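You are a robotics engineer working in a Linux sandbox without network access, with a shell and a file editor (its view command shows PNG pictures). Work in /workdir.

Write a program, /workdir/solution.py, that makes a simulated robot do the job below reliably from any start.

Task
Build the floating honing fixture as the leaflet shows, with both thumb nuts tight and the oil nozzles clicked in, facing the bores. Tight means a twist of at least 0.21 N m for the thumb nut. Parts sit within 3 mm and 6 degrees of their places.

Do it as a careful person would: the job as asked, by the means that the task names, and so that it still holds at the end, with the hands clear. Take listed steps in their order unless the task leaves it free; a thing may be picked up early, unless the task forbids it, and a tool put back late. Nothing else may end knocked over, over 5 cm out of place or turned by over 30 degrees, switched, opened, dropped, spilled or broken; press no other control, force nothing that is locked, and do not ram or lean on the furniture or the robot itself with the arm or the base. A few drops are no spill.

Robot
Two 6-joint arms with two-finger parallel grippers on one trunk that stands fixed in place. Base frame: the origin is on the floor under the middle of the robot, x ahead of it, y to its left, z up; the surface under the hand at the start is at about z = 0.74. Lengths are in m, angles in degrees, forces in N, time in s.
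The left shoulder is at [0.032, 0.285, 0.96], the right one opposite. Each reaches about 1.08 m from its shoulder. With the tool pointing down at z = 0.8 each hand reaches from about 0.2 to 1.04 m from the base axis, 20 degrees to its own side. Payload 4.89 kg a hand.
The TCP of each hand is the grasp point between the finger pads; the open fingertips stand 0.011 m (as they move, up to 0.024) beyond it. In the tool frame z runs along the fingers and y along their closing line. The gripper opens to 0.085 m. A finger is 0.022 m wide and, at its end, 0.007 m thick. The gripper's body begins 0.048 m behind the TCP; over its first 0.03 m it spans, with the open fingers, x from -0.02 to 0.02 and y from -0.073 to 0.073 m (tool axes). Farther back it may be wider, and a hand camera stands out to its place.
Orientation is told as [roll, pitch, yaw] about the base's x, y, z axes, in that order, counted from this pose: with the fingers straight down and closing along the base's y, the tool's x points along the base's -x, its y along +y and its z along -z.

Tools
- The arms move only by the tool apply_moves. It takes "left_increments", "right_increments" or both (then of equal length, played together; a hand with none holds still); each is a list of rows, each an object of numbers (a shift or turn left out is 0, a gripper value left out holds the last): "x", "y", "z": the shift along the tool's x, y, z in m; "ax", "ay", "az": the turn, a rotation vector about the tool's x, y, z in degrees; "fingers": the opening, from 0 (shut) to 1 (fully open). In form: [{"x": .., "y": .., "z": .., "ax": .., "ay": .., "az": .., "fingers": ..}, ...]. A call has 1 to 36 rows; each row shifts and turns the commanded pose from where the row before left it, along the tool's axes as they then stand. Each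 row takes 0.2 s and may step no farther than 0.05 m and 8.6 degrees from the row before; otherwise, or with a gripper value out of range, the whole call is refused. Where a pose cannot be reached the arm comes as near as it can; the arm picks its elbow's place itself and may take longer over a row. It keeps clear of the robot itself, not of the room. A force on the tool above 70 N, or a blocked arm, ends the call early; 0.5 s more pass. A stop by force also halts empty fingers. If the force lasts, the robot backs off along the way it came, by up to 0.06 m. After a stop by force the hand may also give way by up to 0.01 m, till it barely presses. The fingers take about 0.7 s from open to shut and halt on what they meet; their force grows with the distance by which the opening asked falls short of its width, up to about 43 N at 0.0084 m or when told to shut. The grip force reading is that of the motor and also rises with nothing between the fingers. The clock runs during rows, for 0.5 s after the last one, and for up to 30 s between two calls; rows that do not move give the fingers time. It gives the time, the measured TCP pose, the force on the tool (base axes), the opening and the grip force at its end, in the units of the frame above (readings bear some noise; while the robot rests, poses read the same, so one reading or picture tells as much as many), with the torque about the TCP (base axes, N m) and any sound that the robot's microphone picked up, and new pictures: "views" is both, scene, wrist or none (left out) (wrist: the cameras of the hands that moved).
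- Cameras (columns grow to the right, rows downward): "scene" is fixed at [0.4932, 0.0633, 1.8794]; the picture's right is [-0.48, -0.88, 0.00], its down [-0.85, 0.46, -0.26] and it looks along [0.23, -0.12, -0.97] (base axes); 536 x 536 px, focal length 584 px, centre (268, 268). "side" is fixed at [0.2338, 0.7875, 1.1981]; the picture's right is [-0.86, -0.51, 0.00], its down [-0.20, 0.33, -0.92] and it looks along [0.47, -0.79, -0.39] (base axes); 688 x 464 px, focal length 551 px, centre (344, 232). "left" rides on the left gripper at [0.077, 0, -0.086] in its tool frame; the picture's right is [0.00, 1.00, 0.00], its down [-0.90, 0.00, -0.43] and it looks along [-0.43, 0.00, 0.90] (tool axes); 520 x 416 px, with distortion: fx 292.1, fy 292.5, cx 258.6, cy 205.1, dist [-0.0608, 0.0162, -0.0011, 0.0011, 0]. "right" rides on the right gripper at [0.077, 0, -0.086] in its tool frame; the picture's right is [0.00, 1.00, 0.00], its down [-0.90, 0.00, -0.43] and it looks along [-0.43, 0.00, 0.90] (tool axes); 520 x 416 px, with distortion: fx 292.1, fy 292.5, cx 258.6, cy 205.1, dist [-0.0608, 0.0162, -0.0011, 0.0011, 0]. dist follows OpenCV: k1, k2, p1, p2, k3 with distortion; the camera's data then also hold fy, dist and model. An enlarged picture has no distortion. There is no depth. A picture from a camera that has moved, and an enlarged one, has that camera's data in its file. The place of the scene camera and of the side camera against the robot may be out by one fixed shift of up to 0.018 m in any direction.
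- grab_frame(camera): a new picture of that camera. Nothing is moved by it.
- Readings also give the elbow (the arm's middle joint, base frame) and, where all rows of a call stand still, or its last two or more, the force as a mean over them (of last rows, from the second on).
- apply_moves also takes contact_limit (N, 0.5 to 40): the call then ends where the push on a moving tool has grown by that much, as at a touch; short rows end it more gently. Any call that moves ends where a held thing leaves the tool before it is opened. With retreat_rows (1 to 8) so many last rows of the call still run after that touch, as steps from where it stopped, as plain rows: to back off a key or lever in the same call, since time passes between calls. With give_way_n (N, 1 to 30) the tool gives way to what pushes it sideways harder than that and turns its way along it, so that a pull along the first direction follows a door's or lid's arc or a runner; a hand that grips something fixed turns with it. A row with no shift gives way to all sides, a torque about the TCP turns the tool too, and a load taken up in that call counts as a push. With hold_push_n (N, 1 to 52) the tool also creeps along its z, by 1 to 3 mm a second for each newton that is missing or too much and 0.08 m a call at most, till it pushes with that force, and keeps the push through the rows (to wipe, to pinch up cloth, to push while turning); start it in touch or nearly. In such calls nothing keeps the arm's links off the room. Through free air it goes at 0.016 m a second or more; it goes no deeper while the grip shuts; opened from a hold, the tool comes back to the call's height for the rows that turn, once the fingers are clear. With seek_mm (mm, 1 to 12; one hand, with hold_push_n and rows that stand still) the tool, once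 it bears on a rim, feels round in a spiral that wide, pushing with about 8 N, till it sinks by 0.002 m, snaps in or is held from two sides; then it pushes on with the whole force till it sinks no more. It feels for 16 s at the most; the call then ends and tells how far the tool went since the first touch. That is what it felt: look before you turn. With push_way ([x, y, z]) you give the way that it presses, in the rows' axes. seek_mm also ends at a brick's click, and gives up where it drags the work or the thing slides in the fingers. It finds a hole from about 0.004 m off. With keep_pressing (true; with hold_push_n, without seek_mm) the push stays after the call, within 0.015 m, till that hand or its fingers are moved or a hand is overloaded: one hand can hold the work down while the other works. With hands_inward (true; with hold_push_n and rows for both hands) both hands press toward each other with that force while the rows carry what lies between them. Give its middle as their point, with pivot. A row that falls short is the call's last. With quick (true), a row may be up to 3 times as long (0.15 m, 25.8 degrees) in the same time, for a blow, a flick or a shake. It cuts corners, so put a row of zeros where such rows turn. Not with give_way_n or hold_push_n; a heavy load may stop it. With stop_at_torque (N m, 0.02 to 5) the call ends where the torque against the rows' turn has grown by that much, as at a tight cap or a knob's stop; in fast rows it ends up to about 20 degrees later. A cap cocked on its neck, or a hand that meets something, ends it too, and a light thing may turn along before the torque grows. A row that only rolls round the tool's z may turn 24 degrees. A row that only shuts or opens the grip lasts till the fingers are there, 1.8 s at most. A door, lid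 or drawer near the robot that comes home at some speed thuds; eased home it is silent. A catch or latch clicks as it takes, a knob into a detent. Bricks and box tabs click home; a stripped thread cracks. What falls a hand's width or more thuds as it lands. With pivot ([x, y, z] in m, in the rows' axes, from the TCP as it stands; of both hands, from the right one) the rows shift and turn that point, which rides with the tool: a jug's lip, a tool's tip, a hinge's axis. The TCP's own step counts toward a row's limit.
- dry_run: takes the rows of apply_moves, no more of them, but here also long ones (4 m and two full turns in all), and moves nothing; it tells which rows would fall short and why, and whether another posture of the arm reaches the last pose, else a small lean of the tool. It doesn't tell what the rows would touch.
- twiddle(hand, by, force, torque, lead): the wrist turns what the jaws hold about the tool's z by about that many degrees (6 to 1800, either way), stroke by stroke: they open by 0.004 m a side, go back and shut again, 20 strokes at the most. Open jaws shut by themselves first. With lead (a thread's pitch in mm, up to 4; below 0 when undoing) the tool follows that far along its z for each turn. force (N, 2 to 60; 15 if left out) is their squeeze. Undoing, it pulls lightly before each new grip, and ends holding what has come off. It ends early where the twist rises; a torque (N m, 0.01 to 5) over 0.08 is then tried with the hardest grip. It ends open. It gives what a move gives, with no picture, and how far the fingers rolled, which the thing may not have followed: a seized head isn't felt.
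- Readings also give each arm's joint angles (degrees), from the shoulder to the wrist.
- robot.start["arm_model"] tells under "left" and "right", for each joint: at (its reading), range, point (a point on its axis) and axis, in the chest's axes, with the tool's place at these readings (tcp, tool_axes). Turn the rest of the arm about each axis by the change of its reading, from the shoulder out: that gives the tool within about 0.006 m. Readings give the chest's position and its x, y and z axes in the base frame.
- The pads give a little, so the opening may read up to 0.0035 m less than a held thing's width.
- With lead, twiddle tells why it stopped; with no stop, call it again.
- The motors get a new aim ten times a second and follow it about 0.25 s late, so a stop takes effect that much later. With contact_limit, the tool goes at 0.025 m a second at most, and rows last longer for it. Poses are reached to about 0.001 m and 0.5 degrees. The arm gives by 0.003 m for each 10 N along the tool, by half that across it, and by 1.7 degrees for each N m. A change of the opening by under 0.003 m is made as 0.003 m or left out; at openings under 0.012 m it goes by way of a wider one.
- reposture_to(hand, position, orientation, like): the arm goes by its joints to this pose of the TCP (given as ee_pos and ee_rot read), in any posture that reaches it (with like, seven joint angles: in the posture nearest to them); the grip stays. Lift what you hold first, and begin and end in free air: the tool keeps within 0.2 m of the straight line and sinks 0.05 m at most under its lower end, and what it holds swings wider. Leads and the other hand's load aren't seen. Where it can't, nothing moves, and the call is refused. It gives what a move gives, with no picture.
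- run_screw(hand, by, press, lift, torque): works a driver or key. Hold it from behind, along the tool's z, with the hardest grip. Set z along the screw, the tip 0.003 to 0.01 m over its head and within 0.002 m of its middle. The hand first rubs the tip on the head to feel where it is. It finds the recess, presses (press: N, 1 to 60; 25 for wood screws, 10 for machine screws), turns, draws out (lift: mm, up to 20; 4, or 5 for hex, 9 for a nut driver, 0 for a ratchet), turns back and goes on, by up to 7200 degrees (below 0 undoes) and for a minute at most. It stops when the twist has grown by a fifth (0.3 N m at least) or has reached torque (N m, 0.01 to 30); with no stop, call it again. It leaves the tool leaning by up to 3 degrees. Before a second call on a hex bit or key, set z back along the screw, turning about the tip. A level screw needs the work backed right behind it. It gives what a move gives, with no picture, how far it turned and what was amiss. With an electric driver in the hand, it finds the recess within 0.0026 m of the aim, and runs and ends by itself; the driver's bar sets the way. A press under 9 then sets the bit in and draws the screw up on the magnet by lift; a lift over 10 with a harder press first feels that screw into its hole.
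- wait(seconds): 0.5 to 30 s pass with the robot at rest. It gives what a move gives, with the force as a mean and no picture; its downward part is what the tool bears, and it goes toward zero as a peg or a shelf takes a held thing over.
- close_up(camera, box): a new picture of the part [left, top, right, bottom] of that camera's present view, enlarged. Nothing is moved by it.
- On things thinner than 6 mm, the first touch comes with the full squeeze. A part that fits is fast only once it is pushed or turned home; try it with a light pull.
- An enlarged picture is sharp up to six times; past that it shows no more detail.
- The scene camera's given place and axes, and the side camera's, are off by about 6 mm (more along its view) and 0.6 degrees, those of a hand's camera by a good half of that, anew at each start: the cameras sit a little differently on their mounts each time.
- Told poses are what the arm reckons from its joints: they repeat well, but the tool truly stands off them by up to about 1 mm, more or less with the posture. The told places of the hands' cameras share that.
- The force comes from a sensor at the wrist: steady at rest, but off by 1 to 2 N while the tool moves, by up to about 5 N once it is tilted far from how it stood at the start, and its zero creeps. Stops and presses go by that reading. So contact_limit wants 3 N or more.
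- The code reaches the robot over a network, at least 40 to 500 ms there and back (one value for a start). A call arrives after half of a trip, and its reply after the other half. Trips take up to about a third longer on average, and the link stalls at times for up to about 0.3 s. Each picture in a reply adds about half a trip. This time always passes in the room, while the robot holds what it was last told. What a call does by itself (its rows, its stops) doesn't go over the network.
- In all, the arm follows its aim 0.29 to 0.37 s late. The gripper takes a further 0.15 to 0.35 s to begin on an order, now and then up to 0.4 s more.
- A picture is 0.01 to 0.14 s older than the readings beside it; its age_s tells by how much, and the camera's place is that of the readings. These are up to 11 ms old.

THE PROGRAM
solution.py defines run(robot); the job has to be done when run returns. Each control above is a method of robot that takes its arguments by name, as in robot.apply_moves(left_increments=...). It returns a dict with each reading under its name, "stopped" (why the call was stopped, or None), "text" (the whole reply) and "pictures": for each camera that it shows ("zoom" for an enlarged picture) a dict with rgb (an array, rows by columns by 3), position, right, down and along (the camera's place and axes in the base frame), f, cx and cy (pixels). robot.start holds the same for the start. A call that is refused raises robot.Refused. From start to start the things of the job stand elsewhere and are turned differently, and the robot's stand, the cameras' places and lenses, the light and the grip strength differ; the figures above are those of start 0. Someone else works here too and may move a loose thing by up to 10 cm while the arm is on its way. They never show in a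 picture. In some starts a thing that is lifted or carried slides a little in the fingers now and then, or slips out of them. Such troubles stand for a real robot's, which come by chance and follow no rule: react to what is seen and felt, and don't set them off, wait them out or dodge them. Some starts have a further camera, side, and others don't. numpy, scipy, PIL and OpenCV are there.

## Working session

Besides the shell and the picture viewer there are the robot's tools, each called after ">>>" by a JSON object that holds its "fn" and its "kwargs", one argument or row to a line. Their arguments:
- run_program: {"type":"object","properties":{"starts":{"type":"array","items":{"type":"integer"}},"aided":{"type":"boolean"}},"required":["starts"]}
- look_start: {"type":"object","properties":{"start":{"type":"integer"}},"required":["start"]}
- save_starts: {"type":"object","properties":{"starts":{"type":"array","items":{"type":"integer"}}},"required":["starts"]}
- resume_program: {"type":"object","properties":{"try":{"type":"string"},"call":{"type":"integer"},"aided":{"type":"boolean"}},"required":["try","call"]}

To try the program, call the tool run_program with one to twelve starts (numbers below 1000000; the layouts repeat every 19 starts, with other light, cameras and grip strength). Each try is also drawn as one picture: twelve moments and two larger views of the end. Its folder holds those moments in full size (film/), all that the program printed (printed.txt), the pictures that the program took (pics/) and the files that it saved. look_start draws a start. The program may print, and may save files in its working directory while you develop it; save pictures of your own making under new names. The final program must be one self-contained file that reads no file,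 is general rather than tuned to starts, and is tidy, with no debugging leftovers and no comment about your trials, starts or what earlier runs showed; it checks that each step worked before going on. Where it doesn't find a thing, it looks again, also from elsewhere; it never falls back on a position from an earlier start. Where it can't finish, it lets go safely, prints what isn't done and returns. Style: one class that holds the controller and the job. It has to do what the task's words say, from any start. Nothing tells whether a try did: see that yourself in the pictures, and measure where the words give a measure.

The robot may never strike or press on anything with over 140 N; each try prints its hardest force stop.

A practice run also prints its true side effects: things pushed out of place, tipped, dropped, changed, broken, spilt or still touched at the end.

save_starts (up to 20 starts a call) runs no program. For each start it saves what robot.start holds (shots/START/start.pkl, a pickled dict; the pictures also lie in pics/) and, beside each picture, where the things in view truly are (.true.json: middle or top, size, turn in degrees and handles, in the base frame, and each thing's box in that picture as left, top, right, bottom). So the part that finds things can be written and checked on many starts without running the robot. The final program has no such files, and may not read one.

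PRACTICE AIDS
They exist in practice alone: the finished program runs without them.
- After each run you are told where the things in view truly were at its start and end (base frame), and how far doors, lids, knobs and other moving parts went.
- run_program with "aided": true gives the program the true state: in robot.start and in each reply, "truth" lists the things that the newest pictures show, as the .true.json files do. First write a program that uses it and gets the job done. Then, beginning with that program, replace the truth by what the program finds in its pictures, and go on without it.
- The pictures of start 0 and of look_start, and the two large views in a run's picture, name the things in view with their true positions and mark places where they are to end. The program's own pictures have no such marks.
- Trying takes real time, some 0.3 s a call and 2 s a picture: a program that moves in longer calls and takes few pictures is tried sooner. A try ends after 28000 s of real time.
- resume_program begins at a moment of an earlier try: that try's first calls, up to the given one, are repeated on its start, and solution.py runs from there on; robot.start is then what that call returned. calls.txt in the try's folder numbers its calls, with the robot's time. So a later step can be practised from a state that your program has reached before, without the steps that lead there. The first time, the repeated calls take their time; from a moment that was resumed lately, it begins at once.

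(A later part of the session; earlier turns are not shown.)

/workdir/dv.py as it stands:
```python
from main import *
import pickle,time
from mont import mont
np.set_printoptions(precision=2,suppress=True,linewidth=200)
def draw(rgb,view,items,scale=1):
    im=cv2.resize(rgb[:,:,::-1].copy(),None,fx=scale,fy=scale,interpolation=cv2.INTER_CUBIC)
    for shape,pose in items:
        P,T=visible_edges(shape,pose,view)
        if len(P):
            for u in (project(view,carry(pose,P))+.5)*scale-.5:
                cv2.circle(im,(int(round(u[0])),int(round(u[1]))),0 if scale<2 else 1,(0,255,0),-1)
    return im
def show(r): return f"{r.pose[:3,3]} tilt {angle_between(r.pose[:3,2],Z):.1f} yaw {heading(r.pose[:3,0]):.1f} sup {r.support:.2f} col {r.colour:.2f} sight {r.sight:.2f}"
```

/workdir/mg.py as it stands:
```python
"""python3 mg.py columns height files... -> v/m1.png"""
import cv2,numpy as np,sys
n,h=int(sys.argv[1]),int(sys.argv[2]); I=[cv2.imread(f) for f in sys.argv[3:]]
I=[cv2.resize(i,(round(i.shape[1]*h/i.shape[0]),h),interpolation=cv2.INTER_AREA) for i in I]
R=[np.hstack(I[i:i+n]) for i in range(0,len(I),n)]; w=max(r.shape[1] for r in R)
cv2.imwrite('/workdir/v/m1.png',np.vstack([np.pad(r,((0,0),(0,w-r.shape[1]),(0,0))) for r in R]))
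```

```bash
cd /workdir && sed -n 401,790p src/5_job.py; cat devwrap.py
```

```text
            for hand, shoulder in self.shoulders.items() if length >= 30 else ():
                for tool, cost in shoving_poses(shoulder, part, way):
                    cost += access(shoulder, tool, 0, with_part)[0]
                    for gone in range(length, 0, -10) if cost < np.inf else ():
                        cost += access(shoulder, shifted(tool, gone * way), 0, ground)[0] / 5
                    options.append(plan_of(cost, hand, part, Record(tool=tool, opening=0), drag=length * way))
            for plan in sorted((option for option in options if option.cost < np.inf), key=lambda each: each.cost)[:1]:
                moved = Record(kind=part.kind, pose=shifted(part.pose, (length - 7) * way))
                picks = [pick.cost for hand in HANDS for pick in self.pick_options(hand, moved, ground).values()]
                plan.cost += 60 + min(picks + [80]) + centre_of(moved)[0] / 20
                plans.append(plan)
        return plans

    def plan_direct(self, part, places):
        """The grips after which a part can go to one of the places without being set down."""
        ground, plans = self.ground(part), []
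        if any(lies_on(other, part) for other in near(without(self.loose(), part), centre_of(part), 100)):
            return plans
        for hand in HANDS:
            picks = self.pick_options(hand, part, ground)
            for place in places if picks else ():
                lying = part.kind == "nozzle" and not upright(part.pose)
                puts = self.put_options(self.other(hand) if lying else hand, part.kind, place, ground)
                if lying:
                    keys = [key for key in picks if key[0] == "stem" and abs(key[1]) <= 20 and 30 <= key[2] <= 46 and not key[-1]]
                    meetings = [(picks[key], self.meeting(hand, inverse(picks[key].grip.pose), 14, puts)) for key in keys]
                    pairs = [(pick, meeting.cost / 2) for pick, meeting in meetings if meeting]
                else:
                    pairs = [(picks[key], puts[key].cost) for key in picks.keys() & puts.keys()]
                plans += [plan_of(pick.cost + 2 * cost, hand, part, pick, place) for pick, cost in pairs]
        return plans

    def put_options(self, hand, kind, place, ground):
        grips = [grip for grip in standing_grips(kind) if kind != "thumb nut" or grip.key[0] == 0]
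        return grip_options(self.shoulders[hand], grips, self.plate.pose @ place, ground, STEPS[kind].depth + 8)

    def plan(self, kind, places):
        """The next move on the way to bringing a part of this kind to one of the places."""
        on_plate = self.on_plate()
        if any(part.kind != kind for part in on_plate):
            parts = [part for part in on_plate if part.kind != kind]
            plans = [plan for part in parts for plan in self.plan_aside(part)]
        elif lacking(self.things, kind) and self.covers():
            parts = self.covers()
            plans = self.plan_aside(parts[0])
        else:
            parts = on_plate or self.loose(kind)
            plans = [plan for part in parts for plan in self.plan_direct(part, places)]
            ground = self.ground(*parts)
            if not plans and not any(self.put_options(hand, kind, place, ground) for hand in HANDS for place in places):
                spot = (self.plate.pose @ places[0])[:3, 3]
                parts = near(without(self.loose(), *parts), spot, 100)
            if min((plan.cost for plan in plans), default=np.inf) > 9:
                plans += [plan for part in parts for plan in self.plan_aside(part)]
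        plans += [self.plan_look(part) for part in parts if not part.measured]
        if not plans:
            for part in self.loose():
                part.measured = False
            raise RuntimeError(f"no {kind} can be gripped")
        return min(plans, key=lambda plan: plan.cost)

    def plan_look(self, part):
        """A close look at a part, for when no grip on it is known."""
        hand = HANDS[int(centre_of(part)[1] < 0)]
        return plan_of(500, hand, part, Record(tool=self.viewpoint(hand, centre_of(part), 0, (10, 0, 40))))

    def on_plate(self):
        return [part for part in self.loose() if lies_on(part, self.plate)]

    def meeting(self, giver, grip, width, puts):
        """Where the giver holds out a nozzle so that the other hand can take it by one of the puts' grips."""
        taker, best = self.other(giver), None
        side = np.sign(self.shoulders[taker][1])
        for put in sorted(puts.values(), key=lambda option: option.cost):
            if best and put.cost > best.cost or not hands_clear(grip @ put.grip.pose, width, put.grip.width):
                continue
            for yaw, lean in product((0, -25, 25), (45, 30, 60)):
                pose = frame((620, 0, self.table + 130), yaw * Z) @ spin(X, -side * lean)
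                pose = pose @ spin(Z, side * 90 - heading(grip[2, :3])) @ frame(-55 * Z)
                give, take = pose @ inverse(grip), pose @ put.grip.pose
                cost = 2 * put.cost + abs(yaw) / 25 + abs(lean - 45) / 15
                cost += strain(self.shoulders[giver], give) + strain(self.shoulders[taker], take)
                if max(give[2, 2], take[2, 2]) < -0.45 and cost < (best.cost if best else np.inf):
                    best = Record(cost=cost, tool=give, grip=put.grip)
        return best

    def free_spot(self, hand, up):
        """A tool pose that sets the held part down, that way up, on a clear spot which both arms reach."""
        hold, shoulder, ground = self.holds[hand], self.shoulders[hand], self.ground()
        kind, tool = hold.part.kind, self.tool(hand)
        pose = levelled(kind, tool @ hold.grip, self.table, up)
        tips = carry(pose @ inverse(hold.grip), hand_clouds(hold.width, hold.width + 9)[0])[:, 2].min()
        pose = shifted(pose, max(0, self.table + 1 - tips) * Z - carry(pose, SHAPES[kind].middle) * (1, 1, 0))
        room = cv2.distanceTransform((ground.tight < self.table + 1).astype(np.uint8), cv2.DIST_L2, 3)
        footprint, choices = carry(pose, SHAPES[kind].cloud[::23]), []
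        for turn, spot in product(range(0, 360, 30), grid(range(530, 780, 20), spread(300, 20))):
            gap = pixel_values(room, map_cells(carry(frame(spot, turn * Z), footprint)), 0).min()
            if gap > 22:
                far = max(norm((spot - each)[:2]) for each in self.shoulders.values())
                goal = frame(spot, turn * Z) @ pose @ inverse(hold.grip)
                cost = max(0, 55 - gap) / 6 + max(0, far - 800) / 15 + norm((spot - tool[:3, 3])[:2]) / 200
                choices.append((cost + norm(turn_of(inverse(tool) @ goal)) / 120, goal))
        best = Record(cost=np.inf)
        for cost, goal in sorted(choices, key=lambda choice: choice[0]):
            if cost < best.cost:
                effort, opening = access(shoulder, goal, hold.width, ground)
                best = min(best, Record(cost=cost + effort, tool=goal, opening=opening), key=lambda each: each.cost)
        return best if best.cost < np.inf else None

    def put_option(self, hand, target):
        """The best tool pose that brings the held part to a target. A nut has to be on the tool's axis."""
        hold, ground, tool = self.holds[hand], self.ground(), self.tool(hand)
        kind, options = hold.part.kind, []
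        for pose in twins(kind, target):
            goal = pose @ inverse(hold.grip)
            cost, opening = access(self.shoulders[hand], shifted(goal, 1.5 * Z), hold.width, ground, STEPS[kind].depth)
            cost += norm(turn_of(inverse(tool) @ goal)) / 60
            options.append(Record(cost=cost, tool=goal, opening=opening, grip=hold))
        best = min(options, key=lambda option: option.cost)
        askew = angle_between(hold.grip[:3, 2], -Z) > 3 or norm(hold.grip[:2, 3]) > 2.5
        if best.cost == np.inf or kind == "thumb nut" and askew:
            raise RuntimeError(f"the {kind} cannot be put in as it is held")
        return best

    # ---- Handling -----------------------------------------------------------------------------

    def close_on(self, hand, part, grip):
        opening = self.opening(hand)
        self.set_opening(hand, 0)
        if abs(self.opening(hand) + 1 - grip.width) > 4.5:
            self.set_opening(hand, opening)
            self.doubts.append(Record(kind=part.kind, pose=part.pose))
            raise RuntimeError(f"the {hand} hand has missed the {part.kind}")
        self.holds[hand] = Record(part=part, grip=inverse(self.tool(hand)) @ part.pose, width=grip.width, up=grip.up)

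    def come_down(self, hand, part, pick):
        self.set_opening(hand, pick.opening)
        self.reach(hand, shifted(pick.tool, 35 * Z), within=1.0, stride=15)
        if self.move(hand, pick.tool, stride=4, contact_limit=6) and self.tool(hand)[2, 3] > pick.tool[2, 3] + 2:
            self.snags.append(pick.tool)
            raise RuntimeError(f"the fingers met something beside the {part.kind}")

    def grasp(self, hand, part, pick):
        self.come_down(hand, part, pick)
        self.close_on(hand, part, pick.grip)

    def let_go(self, hand, opening, height=HOVER):
        hold, self.holds[hand] = self.holds[hand], None
        hold.part.pose = self.tool(hand) @ hold.grip
        self.set_opening(hand, opening)
        self.rise(hand, height)
        self.set_opening(hand, FULL_OPENING)

    def set_aside(self, hand):
        hold, part = self.holds[hand], self.holds[hand].part
        spot = self.free_spot(hand, hold.up) or self.free_spot(hand, -hold.grip[2, :3])
        if not spot:
            raise RuntimeError("there is no free spot on the table")
        self.travel(hand, shifted(spot.tool, 25 * Z))
        self.move(hand, shifted(spot.tool, -6 * Z), stride=3, contact_limit=4)
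        self.let_go(hand, spot.opening)
        part.pose = levelled(part.kind, part.pose, self.table)
        if part.pose[2, 2] < -0.7 and part.kind not in ONE_WAY_UP:
            part.pose = overturned(part.kind, part.pose)
        part.moves += 1

    def drag(self, hand, part, pick, way):
        """Slides a part over the table: held, or pushed by the shut fingers."""
        if pick.opening:
            self.grasp(hand, part, pick)
        else:
            self.come_down(hand, part, pick)
        start, lift = self.tool(hand), (2 if pick.opening else 0) * Z
        self.move(hand, shifted(start, lift), shifted(start, way + lift), stride=4, contact_limit=12)
        gone = self.tool(hand)[:3, 3] - start[:3, 3] - lift
        if pick.opening:
            self.move(hand, shifted(start, gone))
            self.let_go(hand, pick.opening)
        else:
            part.pose = shifted(part.pose, max(0, norm(gone) - 7) * unit(way))
            self.move(hand, shifted(start, gone - 4 * unit(way)))
            self.rise(hand, HOVER)

    def fetch(self, kind, places):
        """Ends with a part of this kind in a hand, gripped so that it can go to one of the places.
        A part is measured from over the planned grip, and again if that changes the plan."""
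        seen = []
        for _ in range(24):
            plan = self.plan(kind, places)
            hand, part, hover = plan.hand, plan.part, shifted(plan.pick.tool, HOVER * Z)
            looks = sum(each is part for each in seen)
            if not looks or self.miss(hand, hover) > 30:
                self.travel(hand, hover)
                if looks < 3:
                    self.set_opening(hand, FULL_OPENING)
                    self.inspect(hand, part)
                    seen.append(part)
                    continue
            if plan.drag is not None:
                self.drag(hand, part, plan.pick, plan.drag)
            else:
                self.grasp(hand, part, plan.pick)
                self.rise(hand, 25)
                if plan.place is not None:
                    return hand, plan.place
                self.set_aside(hand)
            if part.kind == "bridge" and any(lacking(self.things, each) for each in PART_COUNTS):
                self.survey()
            seen = []
        raise RuntimeError(f"no good grip on the {kind} was found")

    def hand_over(self, giver, place):
        """Passes a nozzle, held by its stem, to the other hand, which takes it by the head."""
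        taker, hold = self.other(giver), self.holds[giver]
        self.inspect_hold(giver)
        meeting = self.meeting(giver, hold.grip, hold.width, self.put_options(taker, "nozzle", place, self.ground()))
        if not meeting:
            raise RuntimeError("the nozzle cannot be passed on as it is held")
        self.travel(giver, meeting.tool)
        self.travel(taker, self.tool(giver) @ hold.grip @ meeting.grip.pose @ frame(-55 * Z))
        self.set_opening(taker, FULL_OPENING)
        self.inspect_hold(giver, taker)
        hold.part.pose = self.tool(giver) @ hold.grip
        tool = hold.part.pose @ meeting.grip.pose
        self.set_opening(taker, 34)
        self.reach(taker, tool @ frame(-35 * Z), within=1.0, stride=10)
        self.reach(taker, tool, stride=4, contact_limit=6)
        self.close_on(taker, hold.part, meeting.grip)
        self.holds[giver] = None
        self.set_opening(giver, 34)
        self.reach(giver, self.tool(giver) @ frame(-80 * Z), stride=15)
        return taker

    def lower_in(self, hand, kind, place):
        """Lines the held part up over its place and lowers it as far as it goes by itself."""
        step, put = STEPS[kind], self.put_option(hand, self.plate_poses[hand] @ place)
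        self.travel(hand, shifted(put.tool, step.hover * Z))
        for _ in range(3):
            self.inspect_hold(hand)
            put = self.put_option(hand, self.inspect_plate(hand) @ place)
            self.reach(hand, shifted(put.tool, (step.depth + 5) * Z), within=0.6, stride=8)
            self.move(hand, shifted(put.tool, -3.5 * Z), stride=2.5, contact_limit=9)
            if self.tool(hand)[2, 3] < put.tool[2, 3] + step.rest:
                return put
            self.rise(hand, put.tool[2, 3] + step.hover - self.tool(hand)[2, 3])
        raise RuntimeError(f"the {kind} does not go in")

    def screw_down(self, hand):
        """Starts a nut on its stud and runs it down till it has twice stood the twist. A nut that
        jams on the way, or never comes tight, is taken off again."""
        self.play(hand, [{"az": 10.0}] * 9, hold_push_n=5)
        hold, self.holds[hand] = self.holds[hand], None
        rolled = stops = 0
        while stops < 2 and rolled < 2 * NUT_RUN:
            stopped = self.call("twiddle", hand=hand, by=900, torque=NUT_TORQUE, lead=NUT_PITCH)
            stops = stops + 1 if "torque" in (stopped or "") else 0
            rolled += max(self.readings["fingers rolled"], 100)
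        if stops == 2 and rolled > 0.7 * NUT_RUN:
            return self.rise(hand, HOVER)
        for _ in range(5):
            if "come off" in (self.call("twiddle", hand=hand, by=-900, lead=-NUT_PITCH) or ""):
                self.holds[hand] = hold
                break
        raise RuntimeError("the thumb nut does not run down its stud")

    def click_in(self, hand, put):
        """Pushes a nozzle into its hole till it is heard to take. Where that needs more than the grip
        can hold, the shut fingers press on its head."""
        part = self.holds[hand].part
        self.move(hand, shifted(put.tool, -9 * Z), stride=1.5, contact_limit=GRIP_PUSH)
        self.move(hand, shifted(self.tool(hand), 3 * Z))
        self.let_go(hand, put.opening, put.tool[2, 3] + HOVER - self.tool(hand)[2, 3])
        if not self.clicked:
            self.inspect(hand, part)
            tool = put.tool.copy()
            tool[:3, 3] = carry(part.pose, 92 * Z) - tip_reach(0) * tool[:3, 2]
            self.set_opening(hand, 0)
            self.reach(hand, shifted(tool, 10 * Z), within=0.6, stride=10)
            self.move(hand, shifted(tool, -5 * Z), stride=1.5, contact_limit=4)
            for force in (15, 25, 35, 44, 52):
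                if not self.clicked:
                    self.play(hand, [{}] * 6, hold_push_n=force, push_way=(-tool[2, :3]).tolist())
            self.rise(hand, 40)
            self.set_opening(hand, FULL_OPENING)
        if not self.clicked:
            raise RuntimeError("the nozzle does not click in")

    def turn_back(self, hand, part, put, turn):
        """Turns a nozzle in its hole."""
        self.grasp(hand, part, Record(**{**vars(put), "tool": turned_about(put.tool, turn * Z, part.pose[:3, 3])}))
        self.reach(hand, put.tool, within=0.6)
        self.let_go(hand, put.opening)

    def centre_nest(self, nest):
        """A nest floats along its slots. If it has been pushed off its middle, the fingers squeeze it back."""
        grips = [grip.pose for grip in standing_grips("nest") if grip.key[0] == 0 and abs(grip.pose[0, 1]) > 0.99]
        tools = [(hand, self.plate_poses[hand] @ nest.place @ frame(3 * Z) @ grip)
                 for hand in HANDS for grip in grips]
        hand, tool = min(tools, key=lambda each: strain(self.shoulders[each[0]], shifted(each[1], HOVER * Z)))
        self.travel(hand, shifted(tool, HOVER * Z))
        self.set_opening(hand, FULL_OPENING)
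        seat, view = self.plate_poses[hand] @ nest.place, self.part_view(hand, nest, 14)
        view.blockers = [solid for solid in view.blockers if norm(solid[0][:2, 3] - seat[:2, 3]) > 1]
        fits = search(SHAPES["nest"], [seat], spread(12, 1)[:, None] * seat[:3, 0], view, 1.0, [2] + [0.3] * 5, 3)
        off = min((norm(found.pose[:2, 3] - seat[:2, 3]) for found in fits[:1] if found.support > 0.4), default=9)
        if off > 1.5:
            self.come_down(hand, nest, Record(tool=tool, opening=62 + 2 * off))
            self.set_opening(hand, 52)
            self.set_opening(hand, 64)
            self.rise(hand, HOVER)

    # ---- The job ------------------------------------------------------------------------------

    def open_places(self, kind):
        taken = [thing.place for thing in self.things if thing.kind == kind and not thing.loose]
        return without(STEPS[kind].places, *taken)

    def fit_part(self, kind):
        """Brings a part of this kind to one of its open places and makes it fast there."""
        if self.shaken and not self.on_plate():
            nozzles = [thing.place[1, 3] for thing in self.things if thing.kind == "nozzle" and not thing.loose]
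            for nest in self.things:
                if nest.kind == "nest" and not nest.loose and nest.place[1, 3] not in nozzles:
                    self.centre_nest(nest)
            self.shaken = False
        hand, place = self.fetch(kind, self.open_places(kind))
        part = self.holds[hand].part
        if kind == "nozzle" and not upright(part.pose):
            hand = self.hand_over(hand, place)
        self.clicked = False
        put = self.lower_in(hand, kind, place)
        if kind == "thumb nut":
            self.screw_down(hand)
        elif kind == "nozzle":
            self.click_in(hand, put)
        else:
            self.let_go(hand, put.opening)
        turn = self.inspect_seat(hand, part, place)
        for _ in range(3):
            if kind == "nozzle" and abs(turn) > 3:
                self.turn_back(hand, part, put, turn)
                turn = self.inspect_seat(hand, part, place)
        if abs(turn) > 5:
            raise RuntimeError(f"the {kind} is turned the wrong way")
        part.pose, part.loose, part.place = self.plate.pose @ place, False, place

    def clear_hands(self):
        """Draws the hands out of whatever they were at, sets down what they hold and parks them."""
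        for hand in sorted(HANDS, key=lambda each: bool(self.holds[each])):
            tool = self.tool(hand)
            if not self.holds[hand] and norm(tool[:3, 3] - self.tool(self.other(hand))[:3, 3]) < 150:
                self.reach(hand, tool @ frame(-60 * Z), stride=15)
            if self.holds[hand]:
                self.set_aside(hand)
            self.park(hand)
            self.set_opening(hand, FULL_OPENING)

    def persist(self, action, *arguments, survey=False):
        """Does a step and tells whether it worked. After a mishap it clears the hands, looks at the
        table anew if that is asked for, and tries again."""
        for attempt in range(TRIES):
            try:
                if attempt:
                    self.clear_hands()
                if attempt and survey:
                    self.survey()
                action(*arguments)
                return True
            except RuntimeError as mishap:
                print(f"Mishap: {mishap}.")
                self.shaken = True
        return False

    def build(self):
        going = self.persist(self.get_bearings)
        for kind in STEPS:
            while going and self.open_places(kind):
                going = self.persist(self.fit_part, kind, survey=True)
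        missing = [f"{len(self.open_places(kind))} x {kind}" for kind in STEPS if self.open_places(kind)]
        print("Not fitted: " + ", ".join(missing) if missing else "The fixture is built.")
        if not self.persist(self.clear_hands):
            print("The hands are not clear.")


def run(robot):
    FixtureBuilder(robot).build()
"""Development-only logging wrapper."""
import numpy as np, pickle, time, cv2, traceback
np.set_printoptions(precision=1,suppress=True,linewidth=220)
def wrap(Base,G):
    LOG=open('log.txt','w'); turn_of=G['turn_of']; inverse=G['inverse']; SH=G['SHAPES']
    def ps(p): return f"{p[:3,3]} tilt{G['angle_between'](p[:3,2],[0,0,np.sign(p[2,2]) or 1]):.1f} yaw{G['heading'](p[:3,0]):.1f}"
    def d(a,b): w=inverse(a)@b; return f"{w[:3,3]}{turn_of(w)}"
    class Dev(Base):
        inject=0; n=0; depth=0; calls=0; pics=0
        def log(s,*a): print(f"[{s.calls} {s.readings['t']:.0f}s]"+' '*s.depth,*a,file=LOG,flush=True)
        def call(s,control,**k):
            s.calls+=1
            try: return Base.call(s,control,**k)
            finally:
                r=s.readings; h=k.get('hand') or ('left' if 'left_increments' in k else 'right')
                if r['stopped'] and 'changed by as much' not in r['stopped'] or control!='apply_moves' or 'hold_push_n' in k or 'heard' in r['text']:
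                    extra=[l for l in r['text'].split('\n') if not l.startswith(('left_','right_','t:','chest','left joints','right joints'))]
                    s.log('  ~',control,{a:b for a,b in k.items() if 'incr' not in a},r[h+'_ee_pos'],'F',r[h+'_force'],'T',r[h+'_torque'],'op',r[h+'_opening'],' | '.join(extra).replace('the force on the tool changed by as much as was asked; the commanded pose now lies on the row\'s line, as far along as the tool got','touch')[:400])
        def close_up(s,cam,box):
            s.calls+=1; p=Base.close_up(s,cam,box); s.last=p; return p
        def hand_view(s,hand,points=None):
            v=Base.hand_view(s,hand,points); v.rgb=s.last['rgb']; s.view=v; return v
        def snap(s,tag,items):
            v=s.view; im=v.rgb[:,:,::-1].copy()
            for kind,pose in items:
                P,T=G['visible_edges'](SH[kind],pose,v)
                if len(P):
                    for u in G['project'](v,G['carry'](pose,P)): cv2.circle(im,(int(round(u[0])),int(round(u[1]))),0,(0,255,0),-1)
            cv2.putText(im,f"{s.calls} {tag}",(4,14),0,.5,(0,0,255),1)
            cv2.imwrite(f'd{s.calls:04d}_{tag.replace(" ","_")}.jpg',im)
            pickle.dump(dict(rgb=v.rgb,pose=v.pose,f=v.f,centre=v.centre,blockers=v.blockers,items=items,tag=tag,table=s.table,tools={h:s.tool(h) for h in G['HANDS']},woods=s.woods),open(f'd{s.calls:04d}.pkl','wb'))
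            return ' '.join(f"{k[:3]}={x:.2f}" for k,x in G['judge'](SH[items[0][0]],items[0][1],[v]).items())
        def checkpoint(s,**more):
            s.log('CHECKPOINT',s.calls)
            pickle.dump(dict({k:v for k,v in vars(s).items() if k not in('robot','view','last')},**more),open(f'ck{s.calls}.pkl','wb'))
        @classmethod
        def resumed(C,robot,path):
            s=C.__new__(C); vars(s).update(dict(clicked=False,drops=[],snags=[],shaken=False)); vars(s).update(pickle.load(open(path,'rb'))); s.robot=robot; s.readings.update(robot.start)
            for t in s.things:
                if hasattr(t,'place'): t.place=[p for p in G['STEPS'][t.kind].places if np.allclose(p,t.place)][0]
            return s
        def finish_log(s):
            s.log('cpu %.0f'%time.process_time())
        def calibrate(s,hand):
            Base.calibrate(s,hand); s.log('calib',hand,d(np.eye(4),s.corrections[hand]),'plate',ps(s.plate_poses[hand]))
        def get_bearings(s):
            if getattr(s,'beared',0): return
            Base.get_bearings(s); s.beared=1; s.log('lack',{k:G['lacking'](s.things,k) for k in G['PART_COUNTS'] if G['lacking'](s.things,k)})
        def survey(s,*a,**k):
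            before=s.loose(); Base.survey(s,*a,**k); s.log('survey',[(t.kind,*G['centre_of'](t).round().astype(int).tolist(),round(float(t.pose[2,2]),1),round(float(t.merit),2)) for t in s.things if t.loose and not any(G['coincide'](t,o) for o in before)],'lack',{k:G['lacking'](s.things,k) for k in G['PART_COUNTS'] if G['lacking'](s.things,k)})
        def inspect(s,hand,part,*a,**k):
            old=part.pose
            try: return Base.inspect(s,hand,part,*a,**k)
            finally: s.log('inspect',hand,part.kind,ps(part.pose),'moved',part.pose[:3,3]-old[:3,3],s.snap('see '+part.kind,[(part.kind,part.pose)]))
        def inspect_seat(s,hand,part,place):
            old=G['turned_to_match']; got=[]
            def spy(*a): got.append(old(*a)); return got[-1]
            G['turned_to_match']=spy
            try: return Base.inspect_seat(s,hand,part,place)
            finally:
                G['turned_to_match']=old
                if got: s.log('SEAT',hand,part.kind,ps(inverse(s.plate_poses[hand]@place)@got[0]),s.snap('seat '+part.kind,[(part.kind,got[0])]))
        def inspect_hold(s,hand,*a):
            h=s.holds[hand]; old=h.grip
            try: return Base.inspect_hold(s,hand,*a)
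            finally: s.log('hold',h.part.kind,'shift',h.grip[:3,3]-old[:3,3],turn_of(h.grip@inverse(old)),s.snap('hold '+h.part.kind,[(h.part.kind,s.tool(hand)@h.grip)]))
        def inspect_plate(s,hand):
            p=Base.inspect_plate(s,hand); s.log('plate',d(s.plate_poses[hand],p),s.snap('plate',[('plate',p)])); return p
        def grasp(s,hand,part,pick):
            s.log('GRASP',hand,part.kind,pick.grip.key,'cost %.1f'%pick.cost,'open',pick.opening); Base.grasp(s,hand,part,pick)
        def close_on(s,hand,part,grip):
            try: return Base.close_on(s,hand,part,grip)
            finally: s.log('closed %.1f of %.1f'%(s.opening(hand),grip.width),'F',s.readings[hand+'_force'],s.readings[hand+'_gripper_force'])
        def drag(s,hand,part,pick,way):
            s.log('DRAG' if pick.opening else 'SHOVE',hand,part.kind,way); Base.drag(s,hand,part,pick,way)
        def centre_nest(s,nest):
            n=s.calls; old=G['search']; got=[]
            def spy(*a): got.extend(old(*a)); s.log('NEST',[(G['carry'](inverse(a[1][0]),f.pose[:3,3]),round(float(f.support),2)) for f in got],got and s.snap('nest',[('nest',got[0].pose)])); return got
            G['search']=spy
            try: Base.centre_nest(s,nest)
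            finally: G['search']=old
        def lower_in(s,hand,kind,place):
            if s.inject and s.rng.random()<s.inject*(1 if kind not in s.done else .15):
                s.done.append(kind); r=s.rng; h=s.holds[hand]; put=s.put_option(hand,s.plate.pose@place)
                by=np.array([r.uniform(-90,50),r.uniform(-80,80),0])*(.4 if kind=='bridge' else 1); goal=G['turned_about'](G['shifted'](put.tool,by),r.normal(0,1,3)*(4 if kind=='bridge' else 12),put.tool[:3,3]+by)
                cloud=np.vstack([G['carry'](goal@h.grip,SH[kind].cloud),G['carry'](goal,np.vstack(G['hand_clouds'](h.width,85.3)))])
                goal=G['shifted'](goal,[0,0,24-G['heights_over'](s.ground().wide,cloud).min()]); s.travel(hand,goal)
                s.holds[hand]=None; s.set_opening(hand,85.3); s.drops.append(s.tool(hand)[:2,3]); s.log('INJECT',kind,G['carry'](inverse(s.plate.pose),s.tool(hand)[:3,3]))
                raise RuntimeError('dropped on purpose: '+kind)
            put=Base.lower_in(s,hand,kind,place); s.log('IN',kind,'off',s.tool(hand)[:3,3]-put.tool[:3,3],'cost %.1f'%put.cost,ps(put.tool),'F',s.readings[hand+'_force']); return put
        def plan(s,kind,places):
            p=Base.plan(s,kind,places)
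            if p.cost>9: s.log('plan %.1f'%p.cost,p.hand,p.part.kind,getattr(getattr(p.pick,'grip',0),'key',0),p.drag,p.place is not None)
            return p
        def set_aside(s,hand):
            part=s.holds[hand].part; Base.set_aside(s,hand); s.log('ASIDE',part.kind,ps(part.pose))
        def fit_part(s,step):
            s.checkpoint()
            try: return Base.fit_part(s,step)
            except RuntimeError as e: s.log('!!!',e); raise
        def clear_hands(s):
            try: return Base.clear_hands(s)
            except RuntimeError as e: s.log('!!! clear',e); raise
    return Dev
```

```bash
cd /workdir && cat ed.py t19.py t17.py t32.py t14.py; ls runs | tail -30
```

```text
import re
V='/workdir/src/3_vision.py'; P='/workdir/src/4_planning.py'; S='/workdir/src/2_shapes.py'; J='/workdir/src/5_job.py'; Gm='/workdir/src/1_geometry.py'
def sub(path,a,b,n=1):
    s=open(path).read(); assert s.count(a)>=1,(path,a); assert n==0 or s.count(a)==n,(path,a,s.count(a)); open(path,'w').write(s.replace(a,b))
def redef(path,name,text):
    """replaces a function or method"""
    s=open(path).read(); m=re.search(r'^( *)def '+name+r'\(',s,re.M); assert m,name
    ind=m.group(1); e=re.compile(r'\n\n+(?= {0,%d}\S)'%len(ind)).search(s,m.start())
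    open(path,'w').write(s[:m.start()]+text.strip('\n')+(s[e.start():] if e else '\n'))
"""python3 t19.py run mosaic_index checkpoint kind x y : what the survey sees there"""
from t15 import *
import main
run,idx,ck,kind,x,y=sys.argv[1:7]; c=np.array([float(x),float(y),745])
m=mos(run,mosaics(run)[int(idx)]); ck=pickle.load(open(f'runs/{run}/ck{ck}.pkl','rb'))
v=view_of(m,told_pose(m)@ck['corrections']['scene'],ck['woods']['scene']); col=v.colours.copy()
old=main.find_parts
def spy(k,*a):
    F=old(k,*a)
    if k==kind:
        for f in F[:4]: print(k,a[-1],show(f),'%.2f'%f.merit)
    return F
main.find_parts=spy
L=find_loose_parts(v,[t for t in ck['things'] if not t.loose],ck['table'])
print([(p.kind,round(float(p.merit),2),*centre_of(p).round().astype(int).tolist()) for p in L if p.kind==kind or norm(centre_of(p)-c)<60])
u=project(v,c[None])[0].astype(int); sl=(slice(max(0,u[1]-100),u[1]+100),slice(max(0,u[0]-120),u[0]+120))
k=col[sl]; K=np.dstack([(k&GREY>0)*255,(k&WOOD>0)*110+(k&BRASS>0)*145,(k&(BRASS|ORANGE)>0)*255]).astype(np.uint8)
cv2.imwrite(sys.argv[7] if len(sys.argv)>7 else 'v/m1.png',cv2.resize(np.hstack([m['rgb'][sl][:,:,::-1],K]),None,fx=2,fy=2))
# survey regression over all stored first mosaics; also the best phantoms
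from t15 import *
from t7 import KIND
import main,os
def firsts():
    for s in range(19,38): yield s,lambda s=s: mosaic(pickle.load(open(glob.glob(f'runs/00[67]_start{s}/log.pkl')[0],'rb')))
    for r in sorted(glob.glob('runs/0[1-9]*_start*'))+['runs/009_start14']:
        r=r[5:]
        if os.path.exists(f'runs/{r}/pics/000_scene.json'):
            M=mosaics(r)
            if M and len(M[0])==9: yield int(r.split('start')[1]),lambda r=r,M=M: mos(r,M[0])
def one(s,get):
    t=time.time(); m=get(); v,T=world(m); G=truth(s)
    keep=dict(main.PART_COUNTS)
    if PH:
        for k in keep: main.PART_COUNTS[k]+=1
    L=find_loose_parts(v,T,740); main.PART_COUNTS.update(keep)
    E=[]
    for p in L:
        C=np.array([x['centre'] for x in G if KIND[x['name']]==p.kind]+[(0,0,0)])*1000
        c=centre_of(p); E.append((p,(C-c)[np.argmin(norm(C-c))]))
    med=np.median([e for k,e in E],0)
    real=[p for p,e in E if norm(e-med)<(22 if p.kind in ("nozzle","bridge") else 11)]; ph=without(L,*real)
    print(s,'%.0fs'%(time.time()-t),len(T),'lack',{k:lacking(real,k) for k in PART_COUNTS if lacking(real,k)},'low',[(p.kind,round(float(p.merit),2)) for p in real if p.merit<.6],'PH',[(p.kind,round(float(p.merit),2),*centre_of(p).round().astype(int).tolist(),round(float(p.pose[2,2]))) for p in ph if p.merit>.35],flush=True)
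if __name__=='__main__':
    PH='-p' in sys.argv; part=int(sys.argv[1]); only=[int(a) for a in sys.argv[2:] if a.isdigit()]
    for i,(s,get) in enumerate(firsts()):
        if (s in only) if only else i%2==part: one(s,get)
from dv import *
import sys,pickle,main
from devwrap import wrap
class R:
    class Refused(Exception): pass
    start={}
import os; os.chdir('/tmp')
Dev=wrap(FixtureBuilder,vars(main)); os.chdir('/workdir')
def job(run,ck): return Dev.resumed(R,f'runs/{run}/ck{ck}.pkl')
def topview(j,extra=(),name='v/m1.png'):
    h=j.ground().tight; im=np.clip((h-j.table)*2.5+60*(h>j.table+.5),0,255).astype(np.uint8)
    im=cv2.applyColorMap(im,cv2.COLORMAP_VIRIDIS)
    for cloud in extra:
        for c in map_cells(cloud).astype(int): cv2.circle(im,tuple(map(int,c)),0,(0,0,255),-1)
    cv2.imwrite(name,im[250:1550,200:1100].transpose(1,0,2)[::-1,::-1])
if __name__=='__main__':
    j=job('022_start136',271)
    for t in j.things: print(t.kind,t.loose,centre_of(t).round(),round(heading(t.pose[:3,0])))
    b=j.loose('bridge')[0]; b.pose=frame((953.6,40,739.5),-1.6*Z); b.measured=True
    topview(j)
    g=j.ground(b)
    for hand in HANDS:
        sh=j.shoulders[hand]
        for grip in standing_grips('bridge'):
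            tool=b.pose@grip.pose
            if grip.key[1] in (0,36,-36) and strain(sh,tool)<np.inf:
                f,bd=(carry(tool,c) for c in hand_clouds(48,53))
                print(hand,grip.key,'strain %.1f'%strain(sh,tool),'fing %.1f body %.1f arm %.1f'%(heights_over(g.tight,f).min(),heights_over(g.wide,bd).min(),heights_over(g.wide,arm_cloud(posture(sh,tool))).min()),bd[heights_over(g.wide,bd).argmin()].round())
from dv import *
import json,glob,sys
def pic(run,n,name='zoom'):
    p=json.load(open(f'runs/{run}/pics/{n:03d}_{name}.json')); p['rgb']=cv2.imread(f'runs/{run}/pics/{n:03d}_{name}.png')[:,:,::-1].copy(); return p
def mosaics(run):
    """first numbers of runs of nine scene tiles"""
    sc=pic(run,0,'scene'); N=[]
    for f in sorted(glob.glob(f'runs/{run}/pics/*_zoom.json')):
        j=json.load(open(f))
        if np.allclose(j['position'],sc['position'],atol=1e-3): N.append(int(f.split('/')[-1][:3]))
    return [N[i:i+9] for i in range(0,len(N),9)]
def mos(run,n): return mosaic([pic(run,i) for i in n])
if __name__=='__main__':
    ims=[]
    for run in ('010_start42','010_start55'):
        N=mosaics(run); print(N)
        m=mos(run,N[0]); print(m['rgb'].shape); ims.append(m['rgb'][:,:,::-1])
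        cv2.imwrite(f'v/mos_{run}.png',ims[-1])
016_start102
016_start103
016_start112
016_start95
016_start97
016_start99
017_start95
018_start99
019_start102
020_start120
020_start123
020_start124
021_start124
021_start126
021_start127
021_start129
021_start130
021_start132
022_start126
022_start133
022_start134
022_start135
022_start136
022_start137
022_start138
022_start140
022_start141
022_start144
022_start147
022_start150
```

```bash
cd /workdir && cat sim.py simall.sh t27.py; tail -30 runs/022_start141/log.txt | cut -c1-260
```

```text
"""Kinematic dry run of the plan on stored worlds."""
from dv import *
import main,sys,copy
from t3 import truth
from t7 import KIND
W=pickle.load(open('worlds.pkl','rb'))
class R:
    class Refused(Exception): pass
class Sim(FixtureBuilder):
    def __init__(s,things,start,verbose=False):
        s.robot=R; s.things=copy.deepcopy(things); s.plate=s.things[0]; s.table=s.plate.pose[2,3]-20; s.start=start
        s.shoulders={'left':np.array([60,420,960.]),'right':np.array([60,-420,960.])}
        if hasattr(Sim,'SH'): s.shoulders=Sim.SH
        s.tools={'left':frame((579,175,1104))@DOWN,'right':frame((494,-265,1097))@DOWN}; s.open=dict.fromkeys(HANDS,85.3)
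        s.holds=dict.fromkeys(HANDS); s.doubts=[]; s.drops=[]; s.snags=[]; s.shaken=False; s.clicked=False; [setattr(t,'measured',False) for t in s.things]; s.plate_poses={h:s.plate.pose for h in HANDS}; s.readings={'text':'snap','stopped':None}
        s.seq=[]; s.rows=0; s.next_width=0; s.low=[]; s.verbose=verbose
    def tool(s,h): return s.tools[h].copy()
    def opening(s,h): return s.open[h]
    def call(s,control,**k):
        s.clicked=True
        if control=='twiddle': s.readings['fingers rolled']=900; return 'torque'
        h='left' if 'left_increments' in k else 'right'
        for r in k[h+'_increments']:
            s.rows+=1
            s.tools[h]=s.tools[h]@frame([1000*r.get(a,0) for a in 'xyz'],[r.get(a,0) for a in('ax','ay','az')])
            if 'fingers' in r: s.open[h]=max(r['fingers']*85.3,s.next_width)
            a=posture(s.shoulders[h],s.tools[h])
            if a.stretch>814 or abs(a.roll)>200: s.low.append((h,round(a.stretch),round(a.roll)))
    def close_on(s,hand,part,grip):
        s.next_width=grip.width; FixtureBuilder.close_on(s,hand,part,grip); s.next_width=0
    def get_bearings(s): pass
    def survey(s):
        G=truth(s.start)
        for x in G:
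            k=KIND[x['name']]; c=np.array(x['centre'])*1000
            if lacking(s.things,k) and k in('float ring','guide sleeve') and not s.covers() and min([norm(centre_of(t)-c) for t in W[s.start] if t.kind==k]+[99])>20:
                s.things.append(Record(kind=k,pose=frame((*c[:2],s.table),(x['yaw']+90)*Z),loose=True,moves=0,measured=False))
    def inspect(s,h,p):
        p.measured=True
        if lies_flat(p.kind,p.pose,s.table): p.pose=levelled(p.kind,p.pose,s.table)
    def inspect_hold(s,*a): pass
    def inspect_plate(s,h): return s.plate.pose
    def inspect_seat(s,h,part,place): s.seq[-1]+='!'; return 0
    def grasp(s,h,part,pick):
        s.seq.append(f"{part.kind.split()[-1][:3]}{h[0].upper()}{pick.cost:.0f}"+('/sl%d'%pick.grip.key[-1] if pick.grip.key[-1] else '')+('/sp' if pick.grip.key[0]=='spout' else ''))
        if s.verbose: print(part.kind,h,centre_of(part).round(),pick.grip.key,round(pick.cost,1))
        FixtureBuilder.grasp(s,h,part,pick)
    def persist(s,action,*a,**k):
        try: action(*a); return True
        except RuntimeError as e: s.seq.append('FAIL '+str(e)); s.holds=dict.fromkeys(HANDS); raise
    def drag(s,h,p,k,way): FixtureBuilder.drag(s,h,p,k,way); s.seq[-1]+=f'(drag{way[:2].round()})'
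Sim.SH={'left':np.array([60,420,960.]),'right':np.array([60,-420,960.])}
if __name__=='__main__':
    for st in [int(a) for a in sys.argv[1:] if a!='-v'] or range(19,38):
        t=time.time(); j=Sim(W[st],st,'-v' in sys.argv)
        import io,contextlib
        with contextlib.redirect_stdout(sys.stdout if j.verbose else io.StringIO()): j.build()
        print(st%19,'%.0fs'%(time.time()-t),'rows',j.rows,' '.join(j.seq),j.low[:3],flush=True)
cd /workdir; python3 sim.py 19 20 21 22 23 24 25 26 27 28 > s1.out 2>&1 & python3 sim.py 29 30 31 32 33 34 35 36 37 > s2.out 2>&1; wait; cat s1.out s2.out
from dv import *
import sys,pickle,main
from devwrap import wrap
class R:
    class Refused(Exception): pass
    start={}
import os; os.chdir('/tmp')
Dev=wrap(FixtureBuilder,vars(main)); os.chdir('/workdir')
run,ck,kind=sys.argv[1:4]
j=Dev.resumed(R,f'runs/{run}/ck{ck}.pkl')
t=time.time(); p=j.plan(kind,j.open_places(kind))
print('%.1fs'%(time.time()-t),p.cost,p.hand,p.part.kind,centre_of(p.part),getattr(p.pick,'grip',None) and p.pick.grip.key,p.drag,p.place is not None)
for part in j.loose(kind):
    t=time.time(); S=j.plan_shoves(part,j.ground(part)); print([(round(s.cost),s.hand,s.drag.round()) for s in S],'%.1fs'%(time.time()-t))
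[323 631s] plan 41.4 left nest ('faces', -20, 90, 0, 0) None False
[323 631s] GRASP left nest ('faces', -20, 90, 0, 0) cost 34.4 open 32.0
[328 640s] closed 32.0 of 18.0 F [0.1, 0.6, 0.0] 0.2
[328 640s] !!! the left hand has missed the nest
[340 650s] survey [('nest', 997, 696, 767, 0.6, 0.56)] lack {}
[340 650s] CHECKPOINT 340
[343 684s] NEST [(array([ 0.5, -0.3,  0.4]), 0.84), (array([-2. ,  0.3, -0.2]), 0.61), (array([ 3.9,  0. , -0.2]), 0.59)] sup=0.84 col=0.99 sig=0.96 mer=0.83
[343 684s] plan 41.2 left nest ('faces', -20, 270, 0, 0) None False
[348 693s] inspect left nest [1000.   698.9  766.4] tilt61.9 yaw-179.8 moved [ 2.7 10.5  4.8] sup=0.81 col=0.95 sig=0.55 mer=0.79
[348 693s] plan 41.0 left nest ('faces', -20, 270, 0, 0) None False
[348 693s] GRASP left nest ('faces', -20, 270, 0, 0) cost 34.0 open 32.0
[353 703s] closed 32.0 of 18.0 F [0.5, -1.1, 0.2] 0.1
[353 703s] !!! the left hand has missed the nest
[365 712s] survey [('nest', 986, 696, 767, 0.6, 0.54)] lack {}
[365 712s] CHECKPOINT 365
[368 748s] NEST [(array([ 0.3, -0.3,  0.3]), 0.85), (array([ 2.8,  0.3, -0.1]), 0.6), (array([-2.9,  0.1, -0.2]), 0.59)] sup=0.85 col=0.99 sig=0.96 mer=0.84
[368 748s] plan 40.9 left nest ('faces', -10, 270, 0, 0) None False
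[372 757s] inspect left nest [985.3 698.2 766.9] tilt90.0 yaw-176.7 moved [-0.3  9.9  4.8] sup=0.66 col=0.97 sig=0.74 mer=0.65
[372 757s] plan 41.6 left nest ('faces', -20, 270, 0, 0) None False
[375 761s] inspect left nest [989.7 701.  766.9] tilt90.0 yaw-179.5 moved [ 4.5  2.8 -0. ] sup=0.70 col=0.95 sig=0.51 mer=0.68
[375 761s] plan 41.2 left nest ('faces', -20, 270, 0, 0) None False
[375 761s] GRASP left nest ('faces', -20, 270, 0, 0) cost 34.2 open 32.0
[381 771s] closed 32.0 of 18.0 F [0.0, -0.1, -0.8] 0.0
[381 771s] !!! the left hand has missed the nest
[393 781s] survey [('nest', 966, 694, 767, 0.7, 0.53)] lack {}
[393 781s] CHECKPOINT 393
[396 817s] NEST [(array([ 0.6, -0.2,  0.2]), 0.84), (array([ 4. ,  0.2, -0.1]), 0.62), (array([-2.1,  0.2, -0.2]), 0.58)] sup=0.84 col=0.99 sig=0.96 mer=0.83
[396 817s] plan 38.0 left nest (0, 0, 0) None False
[401 828s] inspect left nest [966.6 686.7 761. ] tilt49.1 yaw-178.6 moved [0. 0. 0.] sup=0.70 col=0.97 sig=0.67 mer=0.68
[401 828s] cpu 260
```

```bash
cd /workdir && ls runs/022_start141/*.jpg | tail -14; python3 mg.py 3 330 runs/022_start141/d0348*.jpg runs/022_start141/d0375*.jpg runs/022_start141/d0401*.jpg; grep -n -E "SEAT|survey|!!!|CHECK" runs/022_start141/log.txt | head -30 | cut -c1-200
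```

```text
runs/022_start141/d0268_see_nest.jpg
runs/022_start141/d0271_see_nest.jpg
runs/022_start141/d0292_nest.jpg
runs/022_start141/d0296_see_nest.jpg
runs/022_start141/d0316_nest.jpg
runs/022_start141/d0321_see_nest.jpg
runs/022_start141/d0323_see_nest.jpg
runs/022_start141/d0343_nest.jpg
runs/022_start141/d0348_see_nest.jpg
runs/022_start141/d0368_nest.jpg
runs/022_start141/d0372_see_nest.jpg
runs/022_start141/d0375_see_nest.jpg
runs/022_start141/d0396_nest.jpg
runs/022_start141/d0401_see_nest.jpg
4:[41 86s] CHECKPOINT 41
11:[61 120s] SEAT right guide sleeve [0.3 0.1 0.5] tilt0.6 yaw0.1 sup=0.97 col=0.96 sig=0.77 mer=0.95
12:[61 120s] CHECKPOINT 61
19:[84 162s] SEAT left guide sleeve [ 0.4 -0.4  0.4] tilt1.2 yaw-0.1 sup=0.96 col=0.96 sig=0.79 mer=0.94
20:[84 162s] CHECKPOINT 84
27:[103 196s] SEAT left float ring [0.6 0.2 0.8] tilt0.6 yaw-0.1 sup=0.92 col=0.95 sig=0.96 mer=0.89
28:[103 196s] CHECKPOINT 103
35:[122 228s] SEAT left float ring [ 0.1 -0.3  0.7] tilt0.3 yaw0.5 sup=0.92 col=0.95 sig=0.93 mer=0.89
36:[122 228s] CHECKPOINT 122
46:[151 268s] !!! the nest does not go in
48:[169 287s] survey [] lack {}
49:[169 287s] CHECKPOINT 169
56:[188 323s] SEAT left nest [0.8 0.  0.3] tilt0.4 yaw0.1 sup=0.88 col=0.99 sig=0.96 mer=0.87
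57:[188 323s] CHECKPOINT 188
68:[217 368s] SEAT left nest [0.7 0.  0.8] tilt2.5 yaw141.9 sup=0.84 col=0.99 sig=0.96 mer=0.83
69:[217 368s] !!! the nest is turned the wrong way
70:[228 376s] survey [('nest', 992, 694, 766, 0.6, 0.55)] lack {}
71:[228 376s] CHECKPOINT 228
80:[246 438s] !!! the left hand has missed the nest
81:[258 446s] survey [('nest', 993, 694, 766, 0.6, 0.55)] lack {}
82:[258 446s] CHECKPOINT 258
91:[276 509s] !!! the left hand has missed the nest
92:[288 518s] survey [('nest', 997, 696, 767, 0.6, 0.68)] lack {}
93:[288 518s] CHECKPOINT 288
100:[301 576s] !!! the left hand has missed the nest
101:[313 586s] survey [('nest', 996, 695, 767, 0.6, 0.57)] lack {}
102:[313 586s] CHECKPOINT 313
111:[328 640s] !!! the left hand has missed the nest
112:[340 650s] survey [('nest', 997, 696, 767, 0.6, 0.56)] lack {}
113:[340 650s] CHECKPOINT 340
```

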